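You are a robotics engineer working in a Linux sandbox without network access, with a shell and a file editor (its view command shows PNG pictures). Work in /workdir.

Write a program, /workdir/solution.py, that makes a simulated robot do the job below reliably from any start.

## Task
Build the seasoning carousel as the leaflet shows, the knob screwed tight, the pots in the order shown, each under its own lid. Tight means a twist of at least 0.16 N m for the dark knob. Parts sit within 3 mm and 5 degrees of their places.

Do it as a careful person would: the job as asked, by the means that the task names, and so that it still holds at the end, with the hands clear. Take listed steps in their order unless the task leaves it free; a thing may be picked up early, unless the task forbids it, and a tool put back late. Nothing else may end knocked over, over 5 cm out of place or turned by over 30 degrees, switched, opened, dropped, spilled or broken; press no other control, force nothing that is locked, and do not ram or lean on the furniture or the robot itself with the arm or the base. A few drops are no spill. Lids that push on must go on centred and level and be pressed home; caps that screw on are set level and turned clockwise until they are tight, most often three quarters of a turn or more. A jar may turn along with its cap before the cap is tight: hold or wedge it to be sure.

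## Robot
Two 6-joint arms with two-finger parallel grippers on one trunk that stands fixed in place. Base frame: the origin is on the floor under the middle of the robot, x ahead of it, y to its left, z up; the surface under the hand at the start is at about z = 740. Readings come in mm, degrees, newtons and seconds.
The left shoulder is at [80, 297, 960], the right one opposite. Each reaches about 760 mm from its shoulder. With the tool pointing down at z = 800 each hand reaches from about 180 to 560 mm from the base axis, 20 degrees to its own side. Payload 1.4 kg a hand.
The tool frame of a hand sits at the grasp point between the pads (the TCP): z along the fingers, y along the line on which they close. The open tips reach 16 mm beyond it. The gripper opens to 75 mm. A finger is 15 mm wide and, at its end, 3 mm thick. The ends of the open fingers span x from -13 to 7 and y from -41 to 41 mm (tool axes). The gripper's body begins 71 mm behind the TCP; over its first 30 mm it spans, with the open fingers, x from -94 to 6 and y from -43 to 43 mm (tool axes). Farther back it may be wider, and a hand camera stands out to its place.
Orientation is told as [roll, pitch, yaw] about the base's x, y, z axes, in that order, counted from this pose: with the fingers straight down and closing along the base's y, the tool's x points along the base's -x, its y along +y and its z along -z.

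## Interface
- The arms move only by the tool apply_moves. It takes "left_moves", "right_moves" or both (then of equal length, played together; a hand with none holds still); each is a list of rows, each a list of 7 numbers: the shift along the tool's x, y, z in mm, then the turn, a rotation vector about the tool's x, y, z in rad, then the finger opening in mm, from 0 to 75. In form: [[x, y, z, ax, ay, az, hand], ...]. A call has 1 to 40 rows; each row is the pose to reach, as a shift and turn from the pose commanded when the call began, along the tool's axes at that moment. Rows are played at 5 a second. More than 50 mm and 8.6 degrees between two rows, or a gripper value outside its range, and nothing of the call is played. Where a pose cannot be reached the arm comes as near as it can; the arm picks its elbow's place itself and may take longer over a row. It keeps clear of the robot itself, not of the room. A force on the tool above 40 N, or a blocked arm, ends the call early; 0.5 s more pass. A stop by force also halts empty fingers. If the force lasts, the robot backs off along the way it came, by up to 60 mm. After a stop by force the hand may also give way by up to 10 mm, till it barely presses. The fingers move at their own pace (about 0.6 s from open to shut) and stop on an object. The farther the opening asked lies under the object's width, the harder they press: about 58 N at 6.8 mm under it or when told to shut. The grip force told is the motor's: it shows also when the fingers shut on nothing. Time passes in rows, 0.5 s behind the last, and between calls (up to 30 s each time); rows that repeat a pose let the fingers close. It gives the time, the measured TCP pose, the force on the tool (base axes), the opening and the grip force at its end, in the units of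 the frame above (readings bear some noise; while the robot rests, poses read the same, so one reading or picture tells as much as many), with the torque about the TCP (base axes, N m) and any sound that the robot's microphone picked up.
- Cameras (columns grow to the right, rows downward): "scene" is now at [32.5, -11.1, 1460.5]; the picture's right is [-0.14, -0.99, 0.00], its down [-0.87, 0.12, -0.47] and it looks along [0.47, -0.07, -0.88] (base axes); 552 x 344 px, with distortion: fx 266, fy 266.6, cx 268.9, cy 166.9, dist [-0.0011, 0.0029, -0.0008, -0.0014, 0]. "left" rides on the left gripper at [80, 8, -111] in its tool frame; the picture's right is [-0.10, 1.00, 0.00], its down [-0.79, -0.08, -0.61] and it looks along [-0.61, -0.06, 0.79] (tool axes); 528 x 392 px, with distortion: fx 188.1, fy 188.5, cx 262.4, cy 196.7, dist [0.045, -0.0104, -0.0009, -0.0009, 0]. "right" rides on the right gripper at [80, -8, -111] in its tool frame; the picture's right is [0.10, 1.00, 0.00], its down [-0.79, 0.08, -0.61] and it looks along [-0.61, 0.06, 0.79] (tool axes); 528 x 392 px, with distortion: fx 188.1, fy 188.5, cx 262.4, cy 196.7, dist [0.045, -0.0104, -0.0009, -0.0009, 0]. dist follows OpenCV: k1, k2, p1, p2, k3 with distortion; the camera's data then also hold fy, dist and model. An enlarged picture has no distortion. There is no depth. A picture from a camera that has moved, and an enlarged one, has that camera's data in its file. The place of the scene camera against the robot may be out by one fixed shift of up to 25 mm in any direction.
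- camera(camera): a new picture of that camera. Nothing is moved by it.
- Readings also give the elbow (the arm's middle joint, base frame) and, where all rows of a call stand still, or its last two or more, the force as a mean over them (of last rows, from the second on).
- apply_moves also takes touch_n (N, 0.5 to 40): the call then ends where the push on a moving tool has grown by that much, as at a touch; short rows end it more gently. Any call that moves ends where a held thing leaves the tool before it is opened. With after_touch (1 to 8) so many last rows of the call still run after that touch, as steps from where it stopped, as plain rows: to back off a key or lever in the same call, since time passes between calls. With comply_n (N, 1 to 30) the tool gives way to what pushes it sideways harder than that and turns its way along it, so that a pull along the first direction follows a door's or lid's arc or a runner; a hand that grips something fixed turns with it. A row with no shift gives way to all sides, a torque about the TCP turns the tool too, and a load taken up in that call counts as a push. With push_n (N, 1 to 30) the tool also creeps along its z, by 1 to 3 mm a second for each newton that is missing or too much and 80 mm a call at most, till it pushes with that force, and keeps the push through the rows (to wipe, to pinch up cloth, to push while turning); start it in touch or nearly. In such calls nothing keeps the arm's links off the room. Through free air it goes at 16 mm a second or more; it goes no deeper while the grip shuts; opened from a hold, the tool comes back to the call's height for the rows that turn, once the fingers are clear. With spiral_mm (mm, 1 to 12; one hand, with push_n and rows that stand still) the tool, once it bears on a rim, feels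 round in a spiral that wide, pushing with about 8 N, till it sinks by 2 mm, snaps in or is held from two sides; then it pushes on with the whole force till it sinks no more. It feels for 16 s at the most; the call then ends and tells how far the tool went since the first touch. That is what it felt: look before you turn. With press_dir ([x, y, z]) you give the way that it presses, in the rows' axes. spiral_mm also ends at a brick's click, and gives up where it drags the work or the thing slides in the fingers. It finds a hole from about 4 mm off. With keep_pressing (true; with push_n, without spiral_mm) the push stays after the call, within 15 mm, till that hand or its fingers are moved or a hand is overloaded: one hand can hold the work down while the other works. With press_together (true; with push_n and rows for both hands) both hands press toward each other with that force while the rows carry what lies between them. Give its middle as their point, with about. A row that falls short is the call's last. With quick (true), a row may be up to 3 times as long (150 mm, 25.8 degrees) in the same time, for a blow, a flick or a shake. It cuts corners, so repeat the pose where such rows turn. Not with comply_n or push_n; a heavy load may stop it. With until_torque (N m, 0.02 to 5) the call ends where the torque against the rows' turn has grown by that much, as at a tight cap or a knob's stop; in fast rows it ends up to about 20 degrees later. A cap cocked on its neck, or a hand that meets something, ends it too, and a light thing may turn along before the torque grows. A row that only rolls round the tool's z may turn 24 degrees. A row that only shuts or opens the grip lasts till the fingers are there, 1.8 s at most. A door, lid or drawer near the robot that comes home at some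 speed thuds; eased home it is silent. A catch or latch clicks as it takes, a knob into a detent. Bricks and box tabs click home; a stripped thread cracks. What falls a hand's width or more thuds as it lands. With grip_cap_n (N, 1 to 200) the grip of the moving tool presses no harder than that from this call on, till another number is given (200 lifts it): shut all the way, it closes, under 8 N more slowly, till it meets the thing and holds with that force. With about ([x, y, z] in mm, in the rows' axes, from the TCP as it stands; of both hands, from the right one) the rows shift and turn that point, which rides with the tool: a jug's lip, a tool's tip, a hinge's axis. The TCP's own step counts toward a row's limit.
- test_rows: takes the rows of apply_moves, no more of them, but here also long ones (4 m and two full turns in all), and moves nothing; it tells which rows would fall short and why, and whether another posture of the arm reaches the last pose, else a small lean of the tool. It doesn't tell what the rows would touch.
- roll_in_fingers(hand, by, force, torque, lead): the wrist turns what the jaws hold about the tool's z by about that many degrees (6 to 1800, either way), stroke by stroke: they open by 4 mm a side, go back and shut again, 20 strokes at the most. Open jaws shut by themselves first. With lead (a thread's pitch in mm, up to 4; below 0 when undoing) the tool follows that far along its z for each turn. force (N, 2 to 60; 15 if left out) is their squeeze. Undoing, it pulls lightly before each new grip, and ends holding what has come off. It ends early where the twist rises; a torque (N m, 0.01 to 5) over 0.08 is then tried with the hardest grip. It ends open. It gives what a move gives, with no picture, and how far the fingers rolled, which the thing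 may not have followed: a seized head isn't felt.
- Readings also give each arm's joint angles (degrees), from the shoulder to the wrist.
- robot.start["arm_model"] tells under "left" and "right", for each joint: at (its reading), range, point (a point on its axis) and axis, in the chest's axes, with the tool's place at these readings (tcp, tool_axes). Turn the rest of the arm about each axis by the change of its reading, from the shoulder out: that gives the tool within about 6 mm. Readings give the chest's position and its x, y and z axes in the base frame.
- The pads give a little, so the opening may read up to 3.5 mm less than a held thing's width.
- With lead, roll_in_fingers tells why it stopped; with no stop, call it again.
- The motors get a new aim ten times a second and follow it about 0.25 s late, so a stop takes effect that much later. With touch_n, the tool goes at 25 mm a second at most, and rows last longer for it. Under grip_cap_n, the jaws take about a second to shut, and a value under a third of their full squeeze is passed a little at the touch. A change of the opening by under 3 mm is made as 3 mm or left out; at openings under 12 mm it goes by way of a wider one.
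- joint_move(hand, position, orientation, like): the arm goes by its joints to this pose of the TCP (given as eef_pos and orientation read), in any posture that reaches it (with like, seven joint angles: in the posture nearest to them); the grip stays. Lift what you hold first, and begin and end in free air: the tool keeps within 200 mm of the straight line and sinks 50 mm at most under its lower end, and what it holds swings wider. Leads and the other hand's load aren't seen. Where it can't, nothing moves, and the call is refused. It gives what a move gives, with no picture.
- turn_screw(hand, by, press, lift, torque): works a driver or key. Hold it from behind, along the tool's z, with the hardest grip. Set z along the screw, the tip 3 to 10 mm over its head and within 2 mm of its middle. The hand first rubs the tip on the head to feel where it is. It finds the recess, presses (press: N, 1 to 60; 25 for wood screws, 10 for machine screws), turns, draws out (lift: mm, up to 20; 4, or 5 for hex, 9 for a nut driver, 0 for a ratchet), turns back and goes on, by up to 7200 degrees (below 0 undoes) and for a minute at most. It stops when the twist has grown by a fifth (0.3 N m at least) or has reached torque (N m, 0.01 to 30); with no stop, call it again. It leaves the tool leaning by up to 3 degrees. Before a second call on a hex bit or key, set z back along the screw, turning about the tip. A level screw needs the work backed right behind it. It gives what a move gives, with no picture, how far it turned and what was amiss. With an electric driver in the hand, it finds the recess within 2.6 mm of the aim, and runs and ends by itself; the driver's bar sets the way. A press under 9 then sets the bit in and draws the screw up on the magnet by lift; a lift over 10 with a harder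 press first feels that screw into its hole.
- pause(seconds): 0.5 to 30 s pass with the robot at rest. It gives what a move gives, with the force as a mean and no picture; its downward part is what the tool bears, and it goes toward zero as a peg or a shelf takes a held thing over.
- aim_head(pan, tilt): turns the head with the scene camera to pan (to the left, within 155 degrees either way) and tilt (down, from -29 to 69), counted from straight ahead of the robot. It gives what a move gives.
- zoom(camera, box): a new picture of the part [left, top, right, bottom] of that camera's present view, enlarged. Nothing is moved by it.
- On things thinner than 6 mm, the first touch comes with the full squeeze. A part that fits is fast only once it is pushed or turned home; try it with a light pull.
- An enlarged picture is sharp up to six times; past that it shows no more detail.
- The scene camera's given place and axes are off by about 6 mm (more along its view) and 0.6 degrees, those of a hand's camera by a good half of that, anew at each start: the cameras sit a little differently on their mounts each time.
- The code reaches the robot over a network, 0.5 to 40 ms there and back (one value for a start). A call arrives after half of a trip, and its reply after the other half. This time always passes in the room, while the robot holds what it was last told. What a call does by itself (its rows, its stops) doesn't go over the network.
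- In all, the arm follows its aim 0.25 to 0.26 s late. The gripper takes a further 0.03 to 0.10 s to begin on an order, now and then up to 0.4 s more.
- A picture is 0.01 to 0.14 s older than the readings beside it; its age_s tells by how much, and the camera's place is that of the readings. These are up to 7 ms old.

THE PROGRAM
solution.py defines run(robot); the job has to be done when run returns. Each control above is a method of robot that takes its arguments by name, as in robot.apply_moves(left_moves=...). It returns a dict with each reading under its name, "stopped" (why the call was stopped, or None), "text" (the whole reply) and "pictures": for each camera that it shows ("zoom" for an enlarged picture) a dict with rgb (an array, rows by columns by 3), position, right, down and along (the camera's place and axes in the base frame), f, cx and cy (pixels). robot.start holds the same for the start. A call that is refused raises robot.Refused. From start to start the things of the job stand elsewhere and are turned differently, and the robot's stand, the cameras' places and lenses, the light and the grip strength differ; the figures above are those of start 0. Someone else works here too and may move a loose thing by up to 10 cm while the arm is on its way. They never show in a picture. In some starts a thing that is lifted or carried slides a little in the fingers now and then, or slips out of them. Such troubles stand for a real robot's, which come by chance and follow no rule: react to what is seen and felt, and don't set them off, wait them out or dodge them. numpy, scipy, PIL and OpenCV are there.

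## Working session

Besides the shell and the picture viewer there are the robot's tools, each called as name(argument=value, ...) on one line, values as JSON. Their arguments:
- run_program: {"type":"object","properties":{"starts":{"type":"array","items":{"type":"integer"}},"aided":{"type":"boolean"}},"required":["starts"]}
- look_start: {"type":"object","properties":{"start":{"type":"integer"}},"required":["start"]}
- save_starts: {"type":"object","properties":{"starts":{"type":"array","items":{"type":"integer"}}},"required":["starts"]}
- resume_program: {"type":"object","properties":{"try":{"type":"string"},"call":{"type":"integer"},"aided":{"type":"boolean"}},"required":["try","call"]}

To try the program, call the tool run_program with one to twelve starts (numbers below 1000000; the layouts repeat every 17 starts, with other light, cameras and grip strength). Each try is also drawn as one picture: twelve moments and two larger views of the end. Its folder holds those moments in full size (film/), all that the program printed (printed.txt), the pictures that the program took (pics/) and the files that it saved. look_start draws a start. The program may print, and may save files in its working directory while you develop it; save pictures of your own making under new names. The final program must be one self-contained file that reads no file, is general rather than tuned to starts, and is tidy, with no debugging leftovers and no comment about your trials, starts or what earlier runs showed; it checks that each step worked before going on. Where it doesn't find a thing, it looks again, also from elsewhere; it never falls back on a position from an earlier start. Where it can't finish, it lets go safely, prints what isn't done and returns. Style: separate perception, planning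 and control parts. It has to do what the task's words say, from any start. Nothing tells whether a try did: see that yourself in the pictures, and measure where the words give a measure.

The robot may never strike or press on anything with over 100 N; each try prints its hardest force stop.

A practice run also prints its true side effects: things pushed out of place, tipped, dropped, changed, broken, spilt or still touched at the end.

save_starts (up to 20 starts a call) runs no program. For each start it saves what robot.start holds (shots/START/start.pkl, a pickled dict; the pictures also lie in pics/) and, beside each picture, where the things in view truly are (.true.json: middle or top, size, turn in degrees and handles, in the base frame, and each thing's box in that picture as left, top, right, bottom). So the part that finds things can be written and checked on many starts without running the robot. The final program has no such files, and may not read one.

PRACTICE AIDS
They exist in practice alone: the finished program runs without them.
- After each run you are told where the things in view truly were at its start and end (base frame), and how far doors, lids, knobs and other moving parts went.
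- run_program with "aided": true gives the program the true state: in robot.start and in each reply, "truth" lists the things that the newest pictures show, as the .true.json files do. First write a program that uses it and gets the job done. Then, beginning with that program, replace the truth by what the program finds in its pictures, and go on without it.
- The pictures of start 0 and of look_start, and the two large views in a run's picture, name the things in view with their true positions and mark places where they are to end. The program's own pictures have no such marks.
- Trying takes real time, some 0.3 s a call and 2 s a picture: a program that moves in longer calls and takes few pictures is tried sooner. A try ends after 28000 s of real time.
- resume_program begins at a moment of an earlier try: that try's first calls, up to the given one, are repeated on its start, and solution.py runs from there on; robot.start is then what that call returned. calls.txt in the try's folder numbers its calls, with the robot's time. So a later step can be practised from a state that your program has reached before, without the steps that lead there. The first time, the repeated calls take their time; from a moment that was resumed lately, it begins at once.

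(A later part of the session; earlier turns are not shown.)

View /workdir/pics/a.png

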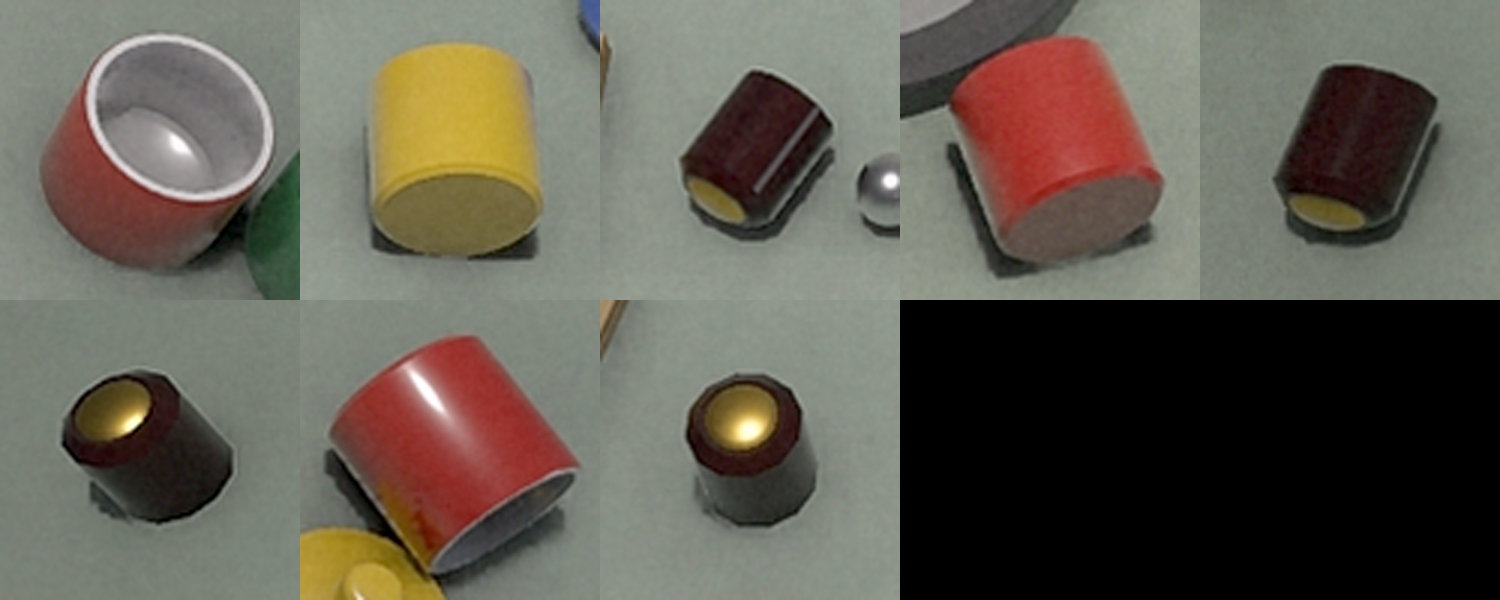

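```bash
cd /workdir && ls && wc -l src/*.py && cat src/c_find.py
```

```text
build.py
dev
pics
plot.py
reach.py
runs
sheet.py
shots
solution.py
src
src_bak_1600
src_bak_1700
src_bak_1830
src_bak_2000
src_v1
start0
   396 src/a_geometry.py
   250 src/b_fit.py
   355 src/c_find.py
   221 src/d_model.py
   359 src/e_plan.py
   289 src/f_control.py
   509 src/g_job.py
  2379 total


def stitch(tiles):
    """One picture from enlarged pictures of a camera that hasn't moved."""
    focal = tiles[0]["f"]
    spans = np.array([[(-t["cx"], -t["cy"]), (t["rgb"].shape[1] - t["cx"], t["rgb"].shape[0] - t["cy"])]
                      for t in tiles]) * np.array([focal / t["f"] for t in tiles])[:, None, None]
    corner = np.floor(spans[:, 0].min(axis=0))
    size = tuple((spans[:, 1].max(axis=0) - corner).astype(int))
    total, weight = np.zeros(size[::-1] + (3,), np.float32), np.zeros(size[::-1], np.float32)
    for tile in tiles:
        scale = focal / tile["f"]
        warp = np.array([[scale, 0, -corner[0] - scale * tile["cx"]], [0, scale, -corner[1] - scale * tile["cy"]]])
        rows, columns = (np.minimum(np.arange(n), np.arange(n)[::-1]) + 0.5 for n in tile["rgb"].shape[:2])
        share = cv2.warpAffine(np.outer(rows, columns).astype(np.float32), warp, size)
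        total += share[..., None] * cv2.warpAffine(tile["rgb"].astype(np.float32), warp, size, flags=cv2.INTER_CUBIC,
                                                   borderMode=cv2.BORDER_REPLICATE)
        weight += share
    return {"rgb": np.clip(total / np.maximum(weight, 1e-6)[..., None], 0, 255), "f": focal, "cx": -corner[0],
            "cy": -corner[1], "blank": weight <= 0}


class Finder:
    """Looks for parts in a view, among the edges that the known things don't explain."""

    AREA = ((170, 835), (-720, 720))

    def __init__(self, view, known):
        self.view, self.palette, self.known = view, Palette(view), []
        self.field = view.edge_field().copy()
        for body in known:
            self.explain(body)

    def explain(self, body):
        self.known.append(body)
        points, _ = visible_outline(self.view, body, self.known, 1.0)
        if body.shape.radius < 30 and len(points):
            hull = cv2.convexHull(self.view.pixels(points).astype(np.int32))
            cv2.fillConvexPoly(self.field, hull, (0, 0))
        for column, row in np.round(self.view.pixels(points)).astype(int).tolist():
            cv2.circle(self.field, (column, row), 3, (0, 0), -1)

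    def rest_height(self, spots, shape):
        """The height at which a small part would lie at these spots of the table."""
        height = np.full(len(spots), TABLE)
        for body in self.known if shape.radius < 30 else ():
            if body.shape.radius > 30:
                local = apply(inverse(body.pose), spots)
                height = np.maximum(height, body.position[2] + body.shape.top(local, 0.3 * shape.radius))
        return height

    def proposals(self, shape, postures, count):
        """The likeliest poses for a shape that lies in one of some postures, best first."""
        view, eye = self.view, self.view.camera.position
        step, cell = (1.5, 36.0) if shape.radius < 30 else (4.5, 72.0)
        field = self.field if shape.radius < 30 else cv2.GaussianBlur(self.field, (0, 0), 3) * 2
        spots = np.stack(np.meshgrid(*(np.arange(*span, step) for span in self.AREA), [TABLE]), -1).reshape(-1, 3)
        size = int(2.2 * shape.radius / view.mm_per_pixel(spots.mean(axis=0))) | 1
        busy = cv2.blur(np.linalg.norm(self.field, axis=2), (size, size))
        pixels = view.pixels(spots + UP * (shape.height / 2 + 5))
        spots, pixels = spots[view.shows(pixels)], pixels[view.shows(pixels)].astype(int)
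        spots = spots[busy[pixels[:, 1], pixels[:, 0]] > 3.0 / size]
        spots[:, 2] = self.rest_height(spots, shape)
        cells = np.floor(spots[:, :2] / cell) @ (1, 1000)
        found = []
        for members in (spots[cells == label] for label in np.unique(cells)):
            middle = members.mean(axis=0)
            anchors = view.pixels(members + UP * shape.height / 2) - view.pixels(middle + UP * shape.height / 2)
            for posture in postures:
                place = shifted(posture, middle)
                points, directions = shape.outline(apply(inverse(place), eye), max(shape.radius / 5, 3.0))
                pixels = view.pixels(apply(place, points))
                tx, ty = unit(view.pixels(apply(place, points + 0.1 * directions)) - pixels).T
                seen = view.sample(field, anchors[:, None] + pixels)
                scores = np.maximum(seen[..., 0] * (ty * ty - tx * tx) - seen[..., 1] * 2 * tx * ty, -0.1).mean(axis=1)
                found.append((scores.max(), shifted(posture, members[scores.argmax()])))
        best = []
        for score, place in sorted(found, key=lambda entry: -entry[0]):
            if len(best) < count and all(np.linalg.norm(place[:2, 3] - other[:2, 3]) > shape.radius
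                                         for _, other in best):
                best.append((score, place))
        return best

    def candidates(self, kind, tilt, count):
        """Likely parts of one kind that lie at a tilt, each with its score."""
        shape = SHAPES[kind]
        headings = np.arange(0, shape.period or (2 * np.pi if np.sin(tilt) > 0.5 else DEG), (12 if tilt else 7.5) * DEG)
        postures = [lying(shape, 0.0, heading, tilt) if tilt else upright((0, 0, 0), heading) for heading in headings]
        for score, place in self.proposals(shape, postures, count + (10 if shape.radius < 30 else 0)):
            trial = Body(place, kind=kind)
            if shape.radius > 30:
                if score >= 0.5:
                    yield score, trial
            elif not shape.sphere or centre_on_glint(self.view, trial) >= GLINT:
                fit = Fit([self.view], [trial], {trial: resting_spread(place, 1.5, 0.1)}, self.known, reaches=(3, 2, 2))
                look = self.palette.look(trial, self.known)
                note("candidate", kind, round(tilt / DEG), trial.position, "%.2f %.2f" % (score, fit.agreement()), look and "%s %s %.2f %.2f" % (look.suits(kind), look.colour, look.coloured, look.brightness), level=2) if fit.agreement() > 0.45 and score > 0.25 else 0  # dbg
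                if fit.agreement() >= 0.55 and score >= 0.3 and look and look.suits(kind):
                    trial.colour = look.colour
                    yield score + fit.agreement(), trial

    def find(self, wanted, tilts):
        """Places as many as can be found of some parts of one kind, and returns these."""
        candidates = [entry for tilt in tilts for entry in self.candidates(wanted[0].kind, tilt, len(wanted))]
        found = []
        for _, trial in sorted(candidates, key=lambda entry: -entry[0]):
            for body in wanted:
                if body not in found and body.colour in (None, trial.colour):
                    body.parent, body.local = None, trial.local
                    found.append(body)
                    self.explain(body)
                    break
        return found


GLINT = 1.22  # a steel ball's glint outshines the ball by more than this


def centre_on_glint(view, ball):
    """Slides a ball under the glint of the light overhead; tells how much that outshines the ball round it."""
    middle = apply(ball.pose, UP * ball.shape.sphere)
    glint = middle + ball.shape.sphere * unit(UP + unit(view.camera.position - middle))
    steps = np.arange(-7, 7.1, 0.5)
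    shifts = np.stack(np.meshgrid(steps, steps, [0.0]), -1)[:, :, 0]
    spots = glint + shifts[:, :, None] + np.vstack([(0, 0), ring(4.5, 16)]) @ view.camera.pose[:3, :2].T
    brightness = view.sample(view.image, view.pixels(spots)).sum(axis=-1) + 10
    shine = cv2.GaussianBlur(brightness[..., 0], (0, 0), 2) / np.percentile(brightness[..., 1:], 70, axis=-1)
    shine = cv2.GaussianBlur(shine, (0, 0), 2)
    ball.local = shifted(ball.local, shifts.reshape(-1, 3)[shine.argmax()])
    return shine.max()


def resting_spread(place, sideways, turn=0.05, height=0.0):
    """The covariance, along its own axes, of a thing that can only slide and turn on what it lies on."""
    own = np.kron(np.eye(2), place[:3, :3].T)
    return own @ np.diag(np.square([sideways, sideways, height, 0, 0, turn])) @ own.T


def grip_spread(part, scale):
    """The covariance of a held part's pose: it can slide and swing between the pads."""
    pads = apply(inverse(part.local), PAD_MIDDLE)
    lever = np.block([[np.eye(3), np.cross(np.eye(3), pads)], [np.zeros((3, 3)), np.eye(3)]])
    own = lever @ np.kron(np.eye(2), part.local[:3, :3].T)
    swing = 0.0 if part.shape.sphere else DEG
    spread = own @ np.diag(np.square([2, 0.4, 2, 0.6 * swing, 2.5 * swing, 0.6 * swing])) @ own.T
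    spread[5, 5] += (2 * swing) ** 2
    return spread * scale ** 2


def support_spreads(seat):
    """The things under a seat, and how far they may be from where they are thought to be."""
    return {body: [0.3, 0.3, 0.2, 0.1 * DEG, 0.1 * DEG, 2 * DEG * (body.kind in ("cage", "platter"))]
            for body in seat.lineage()[1:]}


HUES = {"red": 5.0, "yellow": 47.0, "green": 137.0, "blue": 218.0}


class Look:
    """The colours within a part's outline: hue in degrees, saturation, and brightness against the table."""

    def __init__(self, pixels):
        hue, saturation, brightness = pixels.T
        saturation = saturation * (brightness > 0.12)
        strongest = hue[np.argsort(-saturation)[:len(hue) // 8 + 1]]
        mean = np.angle(np.exp(1j * strongest * DEG).mean()) / DEG
        self.colour = min(HUES, key=lambda name: abs(wrap(HUES[name] - mean, 360)))
        self.coloured = (saturation > 0.4).mean()
        self.brightness = np.median(brightness)

    def suits(self, kind):
        return {"pot": self.brightness > 0.35 and self.coloured > 0.02,
                "lid": self.brightness > 0.35 and self.coloured > 0.5,
                "bush": self.brightness > 0.3 and self.coloured > 0.4 and self.colour == "yellow",
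                "knob": self.brightness < 0.55,
                "ball": self.coloured < 0.45}[kind]


class Palette:
    """A view's colours, with the light's cast taken out by way of the table's known tint."""

    def __init__(self, view):
        self.view = view
        spots = np.stack(np.meshgrid(np.arange(250, 800, 15), np.arange(-450, 450, 15), [TABLE]), -1)
        pixels = view.pixels(spots.reshape(-1, 3))
        table = np.median(view.sample(view.image, pixels[view.shows(pixels)]), axis=0)
        balanced = (view.image + 3) / (table + 3) * np.array([0.86, 1.0, 0.86], np.float32)
        self.hsv = cv2.cvtColor(balanced, cv2.COLOR_RGB2HSV)

    def look(self, body, others):
        points, _ = visible_outline(self.view, body, others, 2.0)
        inside = np.zeros(self.hsv.shape[:2], np.uint8)
        if len(points) > 2:
            cv2.fillConvexPoly(inside, cv2.convexHull(np.round(self.view.pixels(points)).astype(np.int32)), 1)
        inside = cv2.erode(inside, np.ones((3, 3), np.uint8)) > 0
        return Look(self.hsv[inside]) if inside.any() else None

    def mask(self, colour):
        hue, saturation, brightness = np.moveaxis(self.hsv, -1, 0)
        near = np.abs(wrap(hue - HUES[colour], 360)) < (20 if colour == "red" else 35)
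        return (near & (saturation > 0.35) & (brightness > 0.12)).astype(np.uint8)

    def blobs(self, colour):
        """Middles (as complex numbers, with up in the picture upward) and radii of the patches of one colour."""
        mask = cv2.morphologyEx(self.mask(colour), cv2.MORPH_CLOSE, np.ones((3, 3), np.uint8))
        _, _, stats, middles = cv2.connectedComponentsWithStats(mask)
        return [(complex(x, -y), np.sqrt(area / np.pi)) for (x, y), area in zip(middles[1:], stats[1:, 4]) if area > 40]


def read_leaflet(view):
    """The direction from the spindle to each colour's pot, as the leaflet's view from above shows it.

    There the red, green and blue pots are three corners of a square, and yellow takes the fourth.
    They stand on a round gold platter with bare paper about it.
    """
    palette, names = Palette(view), ("red", "green", "blue")
    gold = palette.mask("yellow").astype(np.float32)

    def gold_share(middle, a, b):
        around = middle + ring(1, 48) @ (a, b)
        return view.sample(gold, np.c_[around.real, -around.imag]).mean()
    best, order = 0.3, None
    for trio in itertools.product(*map(palette.blobs, names)):
        spots, radii = (np.array(column) for column in zip(*trio))
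        for corner in range(3):
            a, b = spots[corner - 1] - spots[corner], spots[corner - 2] - spots[corner]
            side, middle = (abs(a) + abs(b)) / 2 + 1e-6, spots[corner] + (a + b) / 2
            misfit = min(abs(a - 1j * b), abs(a + 1j * b)) / side + np.abs(radii / side - 0.26).max()
            if misfit < best and gold_share(middle, a, b) > 0.75 and gold_share(middle, 1.3 * a, 1.3 * b) < 0.15:
                rays = np.append(spots, spots[corner] + a + b) - middle
                best, order = misfit, dict(zip(names + ("yellow",), np.angle(rays) - np.pi / 2))
    return order


SEAT_HEIGHTS = {"bush": 12.0, "cage": 17.0, "ball": -5.0, "platter": 32.0, "knob": 66.8, "pot": 6.0, "lid": 35.6}
THREAD = 7.7  # how far over its seat the knob rests before it is screwed down


def seat_on(parent, kind, spot=(0.0, 0.0)):
    return Body(upright((*spot, SEAT_HEIGHTS[kind] + THREAD * (kind == "knob"))), parent, kind=kind)


class World:
    """What is known of the things on the table, in a frame whose floor is the table's top.

    Its ground is the outline of all the places where things were seen to lie.
    """

    def __init__(self):
        def part(kind, name=None, colour=None):
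            return Body(None, name=name or kind, kind=kind, colour=colour)
        self.platter, self.base, self.cage, self.tray = map(part, ("platter", "base", "cage", "tray"))
        self.pots = {colour: part("pot", f"{colour} pot", colour) for colour in HUES}
        self.lids = {colour: part("lid", f"{colour} lid", colour) for colour in HUES}
        self.bush, self.knob = part("bush"), part("knob")
        self.balls = [part("ball", f"ball {k + 1}") for k in range(len(HOLES))]
        self.all = [self.platter, self.base, self.cage, self.tray, *self.pots.values(), *self.lids.values(),
                    self.bush, self.knob, *self.balls]
        self.clear()

    def clear(self):
        self.ground = np.zeros((0, 1, 2), np.float32)
        for body in self.all:
            body.parent = body.local = None

    @property
    def things(self):
        return [body for body in self.all if body.local is not None]

    @property
    def missing(self):
        return [body for body in self.all if body.local is None]

    @property
    def loose(self):
        return [body for body in self.things if body.parent is None and body is not self.base]

    def stack(self, body):
        """A body and all that rides on it."""
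        return [other for other in self.things if body in other.lineage()]

    def forget(self, body):
        for other in self.stack(body):
            other.parent = other.local = None

    def free_play(self, body):
        """The spread of the cage or the platter that a body is or rides on: these spin freely on the bush."""
        return {other: [0, 0, 0, 0, 0, 2 * DEG] for other in body.lineage()
                if other.parent is self.base and other.kind in ("cage", "platter")}

    def settle(self, view, camera_spread, sideways, reaches):
        """Sets a camera and the things that can move right by a view."""
        loose = {body: resting_spread(body.pose, sideways, 0.08) for body in self.things if body.parent is None}
        for body in (self.cage, self.platter):
            loose.update(self.free_play(body))
        return Fit([view], self.things, {view.camera: camera_spread, **loose}, reaches=reaches)

    def find_missing(self, view, camera_spread, sideways=1.0, fallen=True):
        """Looks for the missing things, the large ones first, as these set the camera right."""
        finder = Finder(view, self.things)
        for kind, group in itertools.groupby(self.missing, key=lambda body: body.kind):
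            if finder.find(list(group), [0.0] + FALLEN.get(kind, []) * fallen) and SHAPES[kind].radius > 30:
                self.settle(view, camera_spread, sideways, (9, 6, 4, 3, 2))
                finder = Finder(view, self.things)
        self.settle(view, camera_spread, sideways, (3, 2, 2))
        places = np.array([body.position[None, :2] for body in self.things], np.float32).reshape(-1, 1, 2)
        self.ground = cv2.convexHull(np.vstack([self.ground, places])) if len(places) else self.ground

    def count_balls(self, view):
        """Takes those of the cage's holes as filled that show a ball's glint."""
        spare = [ball for ball in self.balls if ball.parent is self.cage or ball.local is None]
        for ball in spare:
            self.forget(ball)
        for hole in HOLES:
            note("hole %.2f" % centre_on_glint(view, seat_on(self.cage, "ball", hole)), level=2)  # dbg
            if spare and centre_on_glint(view, seat_on(self.cage, "ball", hole)) > GLINT:
                ball = spare.pop(0)
                ball.parent, ball.local = self.cage, seat_on(self.cage, "ball", hole).local

    def track_base(self, view):
        """Finds how far the base has slid, and the cage and the platter have spun on it."""
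        for attempt in range(2):
            for body in (self.cage, self.platter):
                if body.parent is self.base:
                    search_spin([view], body, self.things)
            loose = {self.base: resting_spread(self.base.pose, 1.5)}
            fit = Fit([view], self.stack(self.base), loose, self.things, (3, 2))
            note("base %.2f" % fit.agreement(), self.base.position, level=2)  # dbg
            if attempt or fit.agreement() > 0.7:
                return
            search_shift([view], self.base, self.things)

    def verify(self, view, camera_spread, seated):
        """Forgets the loose things, and those of some seated ones, that a view of the whole table doesn't bear out."""
        self.track_base(view)
        fit, palette = self.settle(view, camera_spread, 1.0, (12, 8, 5, 3, 2)), Palette(view)
        gone = [body for body in self.loose if fit.samples.get(body, 0) >= 10 and fit.agreement(body) < 0.45]
        note("loose", *["%s %.2f" % (body.name, fit.agreement(body)) for body in self.loose if fit.agreement(body) < 0.65])  # dbg
        for body in seated:
            if body.parent and body.kind != "ball":
                home, loose = body.local, {body: [0.7, 0.7, 0.7, DEG, DEG, DEG]}
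                fitted = functools.partial(Fit, [view], [body, body.parent], loose, self.things, (3, 2, 2))
                fit = fit_with_search(fitted, self.things, body)
                look = body.shape.radius < 30 and palette.look(body, self.things)
                note("verify", body.name, fit.samples.get(body), "%.2f" % fit.agreement(body), "tilt %.1f" % (tilt_of(body.pose) / DEG), look and "%s %s %.2f %.2f" % (look.suits(body.kind), look.colour, look.coloured, look.brightness))  # dbg
                if fit.agreement(body) < 0.45 or look and not look.suits(body.kind):
                    gone.append(body)
                elif tilt_of(body.pose) > 5 * DEG:
                    body.attach(None)
                else:
                    body.local = home
        for body in gone:
            self.forget(body)
        if self.cage.parent is self.base and self.platter.parent is not self.base:
            self.count_balls(view)
```

```bash
cd /workdir && cat src/d_model.py
```

```text
# =====================================================================================
# Perception: where the hands truly are, and things that have slipped, spun or been pushed
# =====================================================================================

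class ArmModel:
    """Where a hand truly is for given joint readings, learnt from what its camera sees.

    A Kalman filter over the joints' offsets, gains and sag under weight, the place of the
    arm's foot, a fixed error of the tool, and a last bit that holds near one posture only.
    """

    OFFSET, GAIN, SAG, FOOT, TOOL, NEAR = (slice(k, k + 6) for k in range(0, 36, 6))
    SPREAD = np.r_[[3 * DEG] * 6, [0.01] * 6, np.array([0, 0.2, 0.2, 0.5, 0.5, 0.5]) * DEG,
                   [12.0] * 3, [1 * DEG] * 3, [1.0] * 3, [0.4 * DEG] * 3, [0.8] * 3, [0.12 * DEG] * 3]
    MIDDLE = np.radians([15, 30, 85, 45, 90, 0])
    YAW_PLAY = 0.15 * DEG

    def __init__(self, kinematics):
        self.kinematics = kinematics
        self.state, self.covariance = np.zeros(36), np.diag(self.SPREAD ** 2)
        self.last, self.load = self.MIDDLE, 0.0

    def torques(self, joints, own=1.0):
        """The weight's torque about each joint in N m, from the load and rough masses of the arm's own links."""
        points, axes = self.kinematics.skeleton(joints)
        tool = self.kinematics.forward(joints)
        shoulder, elbow, pitch, swing = (points[..., k, :] for k in (1, 2, 3, 4))
        gripper, pads = tool[..., :3, :] @ (-44, 0, -90, 1), tool[..., :3, 3]
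        torques = np.zeros(joints.shape)
        for centre, mass, joint in (((shoulder + elbow) / 2, 1.4 * own, 1), ((elbow + pitch) / 2, own, 2),
                                    (pitch, 0.45 * own, 2), (swing, 0.4 * own, 3),
                                    (gripper, 0.7 * own, 5), (pads, self.load, 5)):
            about = (axes * np.cross(centre[..., None, :] - points, -UP)).sum(axis=-1)
            torques[..., :joint + 1] += mass * 9.81e-3 * about[..., :joint + 1]
        return torques

    def _bend(self, joints):
        state = self.state
        return state[self.OFFSET] + state[self.GAIN] * (joints - self.MIDDLE) + state[self.SAG] * self.torques(joints)

    def _ends(self):
        hub = pose(self.kinematics.points[0])
        return (nudged(hub, self.state[self.FOOT]) @ inverse(hub),
                nudged(np.eye(4), self.state[self.TOOL] + self.state[self.NEAR]))

    def tool(self, joints):
        foot, tip = self._ends()
        return foot @ self.kinematics.forward(joints + self._bend(joints)) @ tip

    def skeleton(self, joints):
        return apply(self._ends()[0], self.kinematics.skeleton(joints + self._bend(joints))[0])

    def joints(self, tool):
        """The readings at which the hand truly has a pose, and how far they are from any end of travel."""
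        foot, tip = self._ends()
        true = self.kinematics.solve(inverse(foot) @ tool @ inverse(tip))
        joints = true - self._bend(true - self._bend(true - self.state[self.OFFSET]))
        return joints, np.minimum(self.kinematics.slack(joints), self.kinematics.slack(true) + 2 * DEG)

    def _sensitivity(self, joints):
        """How the tool moves, along its own axes, with each of the filter's values."""
        true = joints + self._bend(joints)
        tool = self.kinematics.forward(true)
        own = np.kron(np.eye(2), tool[:3, :3].T)
        by_joint = own @ self.kinematics.jacobian(true)
        by_foot = own @ np.block([[np.eye(3), np.cross(np.eye(3), tool[:3, 3] - self.kinematics.points[0]).T],
                                  [np.zeros((3, 3)), np.eye(3)]])
        return np.hstack([by_joint, by_joint * (joints - self.MIDDLE), by_joint * self.torques(joints), by_foot,
                          np.eye(6), np.eye(6)])

    def _fade(self, joints):
        """The filter after a move from the last look's posture, which leaves less of what held there."""
        keep = np.ones(36)
        keep[self.NEAR] = 0.9 * np.exp(-np.linalg.norm(joints - self.last) / 0.4)
        covariance = self.covariance * np.outer(keep, keep) + np.diag((1 - keep ** 2) * self.SPREAD ** 2)
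        if abs(joints[0] - self.last[0]) > 0.05 * DEG:
            play = self._sensitivity(joints)[:, 0] * self.YAW_PLAY
            covariance[self.NEAR, self.NEAR] += np.outer(play, play)
        return self.state * keep, covariance

    def spread(self, joints):
        """The covariance of the tool's pose at a posture."""
        sensitivity = self._sensitivity(joints)
        return sensitivity @ self._fade(joints)[1] @ sensitivity.T

    def loosen(self):
        """Allows for a hand that is much farther from its expected place than it should be."""
        self.covariance[self.NEAR, self.NEAR] += np.diag(np.square([5.0] * 3 + [1.2 * DEG] * 3))

    def arrive(self, joints):
        self.state, self.covariance = self._fade(joints)
        self.last = joints

    def learn(self, joints, tool, spread):
        """Takes over the tool's pose and its covariance, as fitted with this model's own as the prior."""
        sensitivity = self._sensitivity(joints)
        before = sensitivity @ self.covariance @ sensitivity.T
        gain = self.covariance @ sensitivity.T @ np.linalg.inv(before)
        for _ in range(3):
            self.state = self.state + gain @ twist_between(self.tool(joints), tool)
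        self.covariance = self.covariance - gain @ (before - spread) @ gain.T


def calibrate_mount(view, tool, opening):
    """Sets a hand camera's place against its own fingers; tells whether their edges were found."""
    fingers = [Body(pose((0, side * opening / 2, 0)), tool) for side in (-1, 1)]
    for side, finger in zip((-1, 1), fingers):
        finger.shape = Shape(lines=FINGER_EDGES * [1, side, 1])
    points, directions = (np.vstack(part) for part in zip(*(visible_outline(view, f, []) for f in fingers)))
    eye, across = view.camera.pose, np.arange(-9, 9.1, 0.75)
    shifts = np.array(list(itertools.product(across, across, np.arange(-15, 15.1, 3))))
    motions = np.tile(np.eye(4), (len(shifts), 1, 1))
    motions[:, :3, 3] = -shifts @ eye[:3, :3].T
    before = view.camera.local
    view.camera.local = before @ pose(shifts[edge_scores(view, points, directions, motions).argmax()])
    found = Fit([view], fingers, {view.camera: [4, 4, 6] + [0.2 * DEG] * 3}, []).agreement() > 0.65
    if not found:
        view.camera.local = before
    return found


def search_turn(view, bodies, span):
    """The turn about the camera, by up to a span, that best lays the bodies' edges on the picture's."""
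    points, directions = (np.vstack(part) for part in zip(*(visible_outline(view, body, [], 8.0) for body in bodies)))
    if len(points) < 30:
        return np.eye(4)
    some = np.linspace(0, len(points) - 1, 200).astype(int)
    eye, best = view.camera.pose, np.zeros(3)
    for reach, steps in ((span, np.array([0.8, 0.8, 2.0]) * DEG), (1.2 * DEG, np.array([0.3, 0.3, 0.6]) * DEG)):
        turns = best + np.array(list(itertools.product(*(np.arange(-reach, reach + 1e-6, step) for step in steps))))
        motions = np.array([eye @ pose(axes=rotation(turn)) @ inverse(eye) for turn in turns])
        k = edge_scores(view, points[some], directions[some], motions).argmax()
        best = turns[k]
    return inverse(motions[k])


def search_motions(views, body, things, motions, sizes):
    """Moves a body, with all that it carries, by a motion that fits the pictures clearly better than those of size 1.

    Tells whether there was one.
    """
    riders, totals, count = [other for other in things if body in other.lineage()], 0.0, 0
    for view in views:
        points, directions = (np.vstack(part) for part in zip(*(visible_outline(view, one, things) for one in riders)))
        if len(points):
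            some = slice(None, None, len(points) * len(motions) // 3_000_000 + 1)
            totals = totals + len(points) * edge_scores(view, points[some], directions[some], motions)
            count += len(points)
    scores = totals / max(count, 1) - 0.02 * np.sqrt(sizes)
    better = count > 12 and scores.max() > scores[sizes <= 1].max() + 0.05
    if better:
        note("searched", body.name, "%.2f %.2f" % (scores.max(), scores[sizes <= 1].max()), "%.1f" % sizes[scores.argmax()])  # dbg
        body.local = body.local @ inverse(body.pose) @ motions[scores.argmax()] @ body.pose
    return better


def search_spin(views, body, things):
    """Finds how far the cage or the platter has spun on the bush."""
    turns = np.linspace(-0.5, 0.5, 61) * body.shape.period
    motions = np.array([turned(np.eye(4), UP * turn, body.position) for turn in turns])
    return search_motions(views, body, things, motions, np.abs(turns) / (3 * DEG))


def search_shift(views, body, things):
    """Finds how far a thing was pushed over the table."""
    steps = np.arange(-130.0, 131.0, 2.0)
    shifts = np.array(list(itertools.product(steps, steps, [0.0])))
    return search_motions(views, body, things, np.array([pose(s) for s in shifts]), np.linalg.norm(shifts, axis=1) / 3)


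def search_slip(views, part, things):
    """Finds how far a held part has slid down and swung between the pads."""
    tool, size, steps = part.parent.pose, max(part.shape.radius, part.shape.height), np.arange(-14.0, 15.0)
    shifts = np.array(list(itertools.product(steps, [0.0], steps))) @ tool[:3, :3].T
    shifts = shifts[np.linalg.norm(shifts[:, :2], axis=1) < 3 - 0.4 * shifts[:, 2]]
    swings = np.zeros(1) if part.shape.sphere else steps[::2] / size
    turns = np.array([turned(np.eye(4), swing * tool[:3, 1], apply(tool, PAD_MIDDLE)) for swing in swings])
    motions = (np.array([pose(shift) for shift in shifts])[:, None] @ turns).reshape(-1, 4, 4)
    sizes = np.hypot(np.linalg.norm(shifts, axis=1)[:, None], swings * size).ravel() / 2.5
    places = motions @ part.pose
    tips = ((apply(tool, FINGER[[0, 2]])[:, None] - places[:, :3, 3]) * places[:, :3, 2]).sum(axis=-1).min(axis=0)
    pinched = (tips < part.shape.height - 2) | (sizes <= 1)
    return search_motions(views, part, things, motions[pinched], sizes[pinched])


def search_cocking(views, part, things):
    """Finds how a pot or a lid leans that has one side up on the rim of its seat."""
    motions, sizes = [np.eye(4)], [0.0]
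    for tilt, (x, y) in itertools.product(np.arange(6, 31, 4) * DEG, ring(1, 18)):
        high = np.array([x, y, 0.0])
        tilted = turned(np.eye(4), tilt * np.cross(high, UP), part.position + 7 * UP - 21 * high)
        for out, up in itertools.product(np.arange(-2, 11, 1.5), np.arange(-4.5, 3.1, 1.5)):
            motions.append(shifted(tilted, out * high + up * UP))
            sizes.append(tilt / (3 * DEG))
    return search_motions(views, part, things, np.array(motions), np.array(sizes))


def fit_with_search(fitted, things, part):
    """Makes a fit, and tries whether a part has slipped in the fingers or sits cocked on its seat.

    That is taken only if its edges then agree clearly better.
    """
    fit = fitted()
    seated = part in fit.loose and part.parent in things
    if part not in fit.loose or part.parent is None or seated and part.kind not in ("pot", "lid"):
        return fit
    places = {body: body.local for body in fit.loose}
    part.local = fit.start[fit.loose.index(part)]
    if (search_cocking if seated else search_slip)(fit.views, part, things):
        found = part.local
        fit.undo()
        part.local = found
        other = fitted()
        note("slip", "%.0f -> %.0f of %d" % (fit.votes(part, part.parent), other.votes(part, part.parent), fit.samples.get(part, 0)), twist_between(places[part], part.local) / np.r_[1, 1, 1, DEG, DEG, DEG])  # dbg
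        if other.votes(part, part.parent) > fit.votes(part, part.parent) + 6 + 0.03 * fit.samples.get(part, 0):
            return other
    for body, local in places.items():
        body.local = local
    return fit
```

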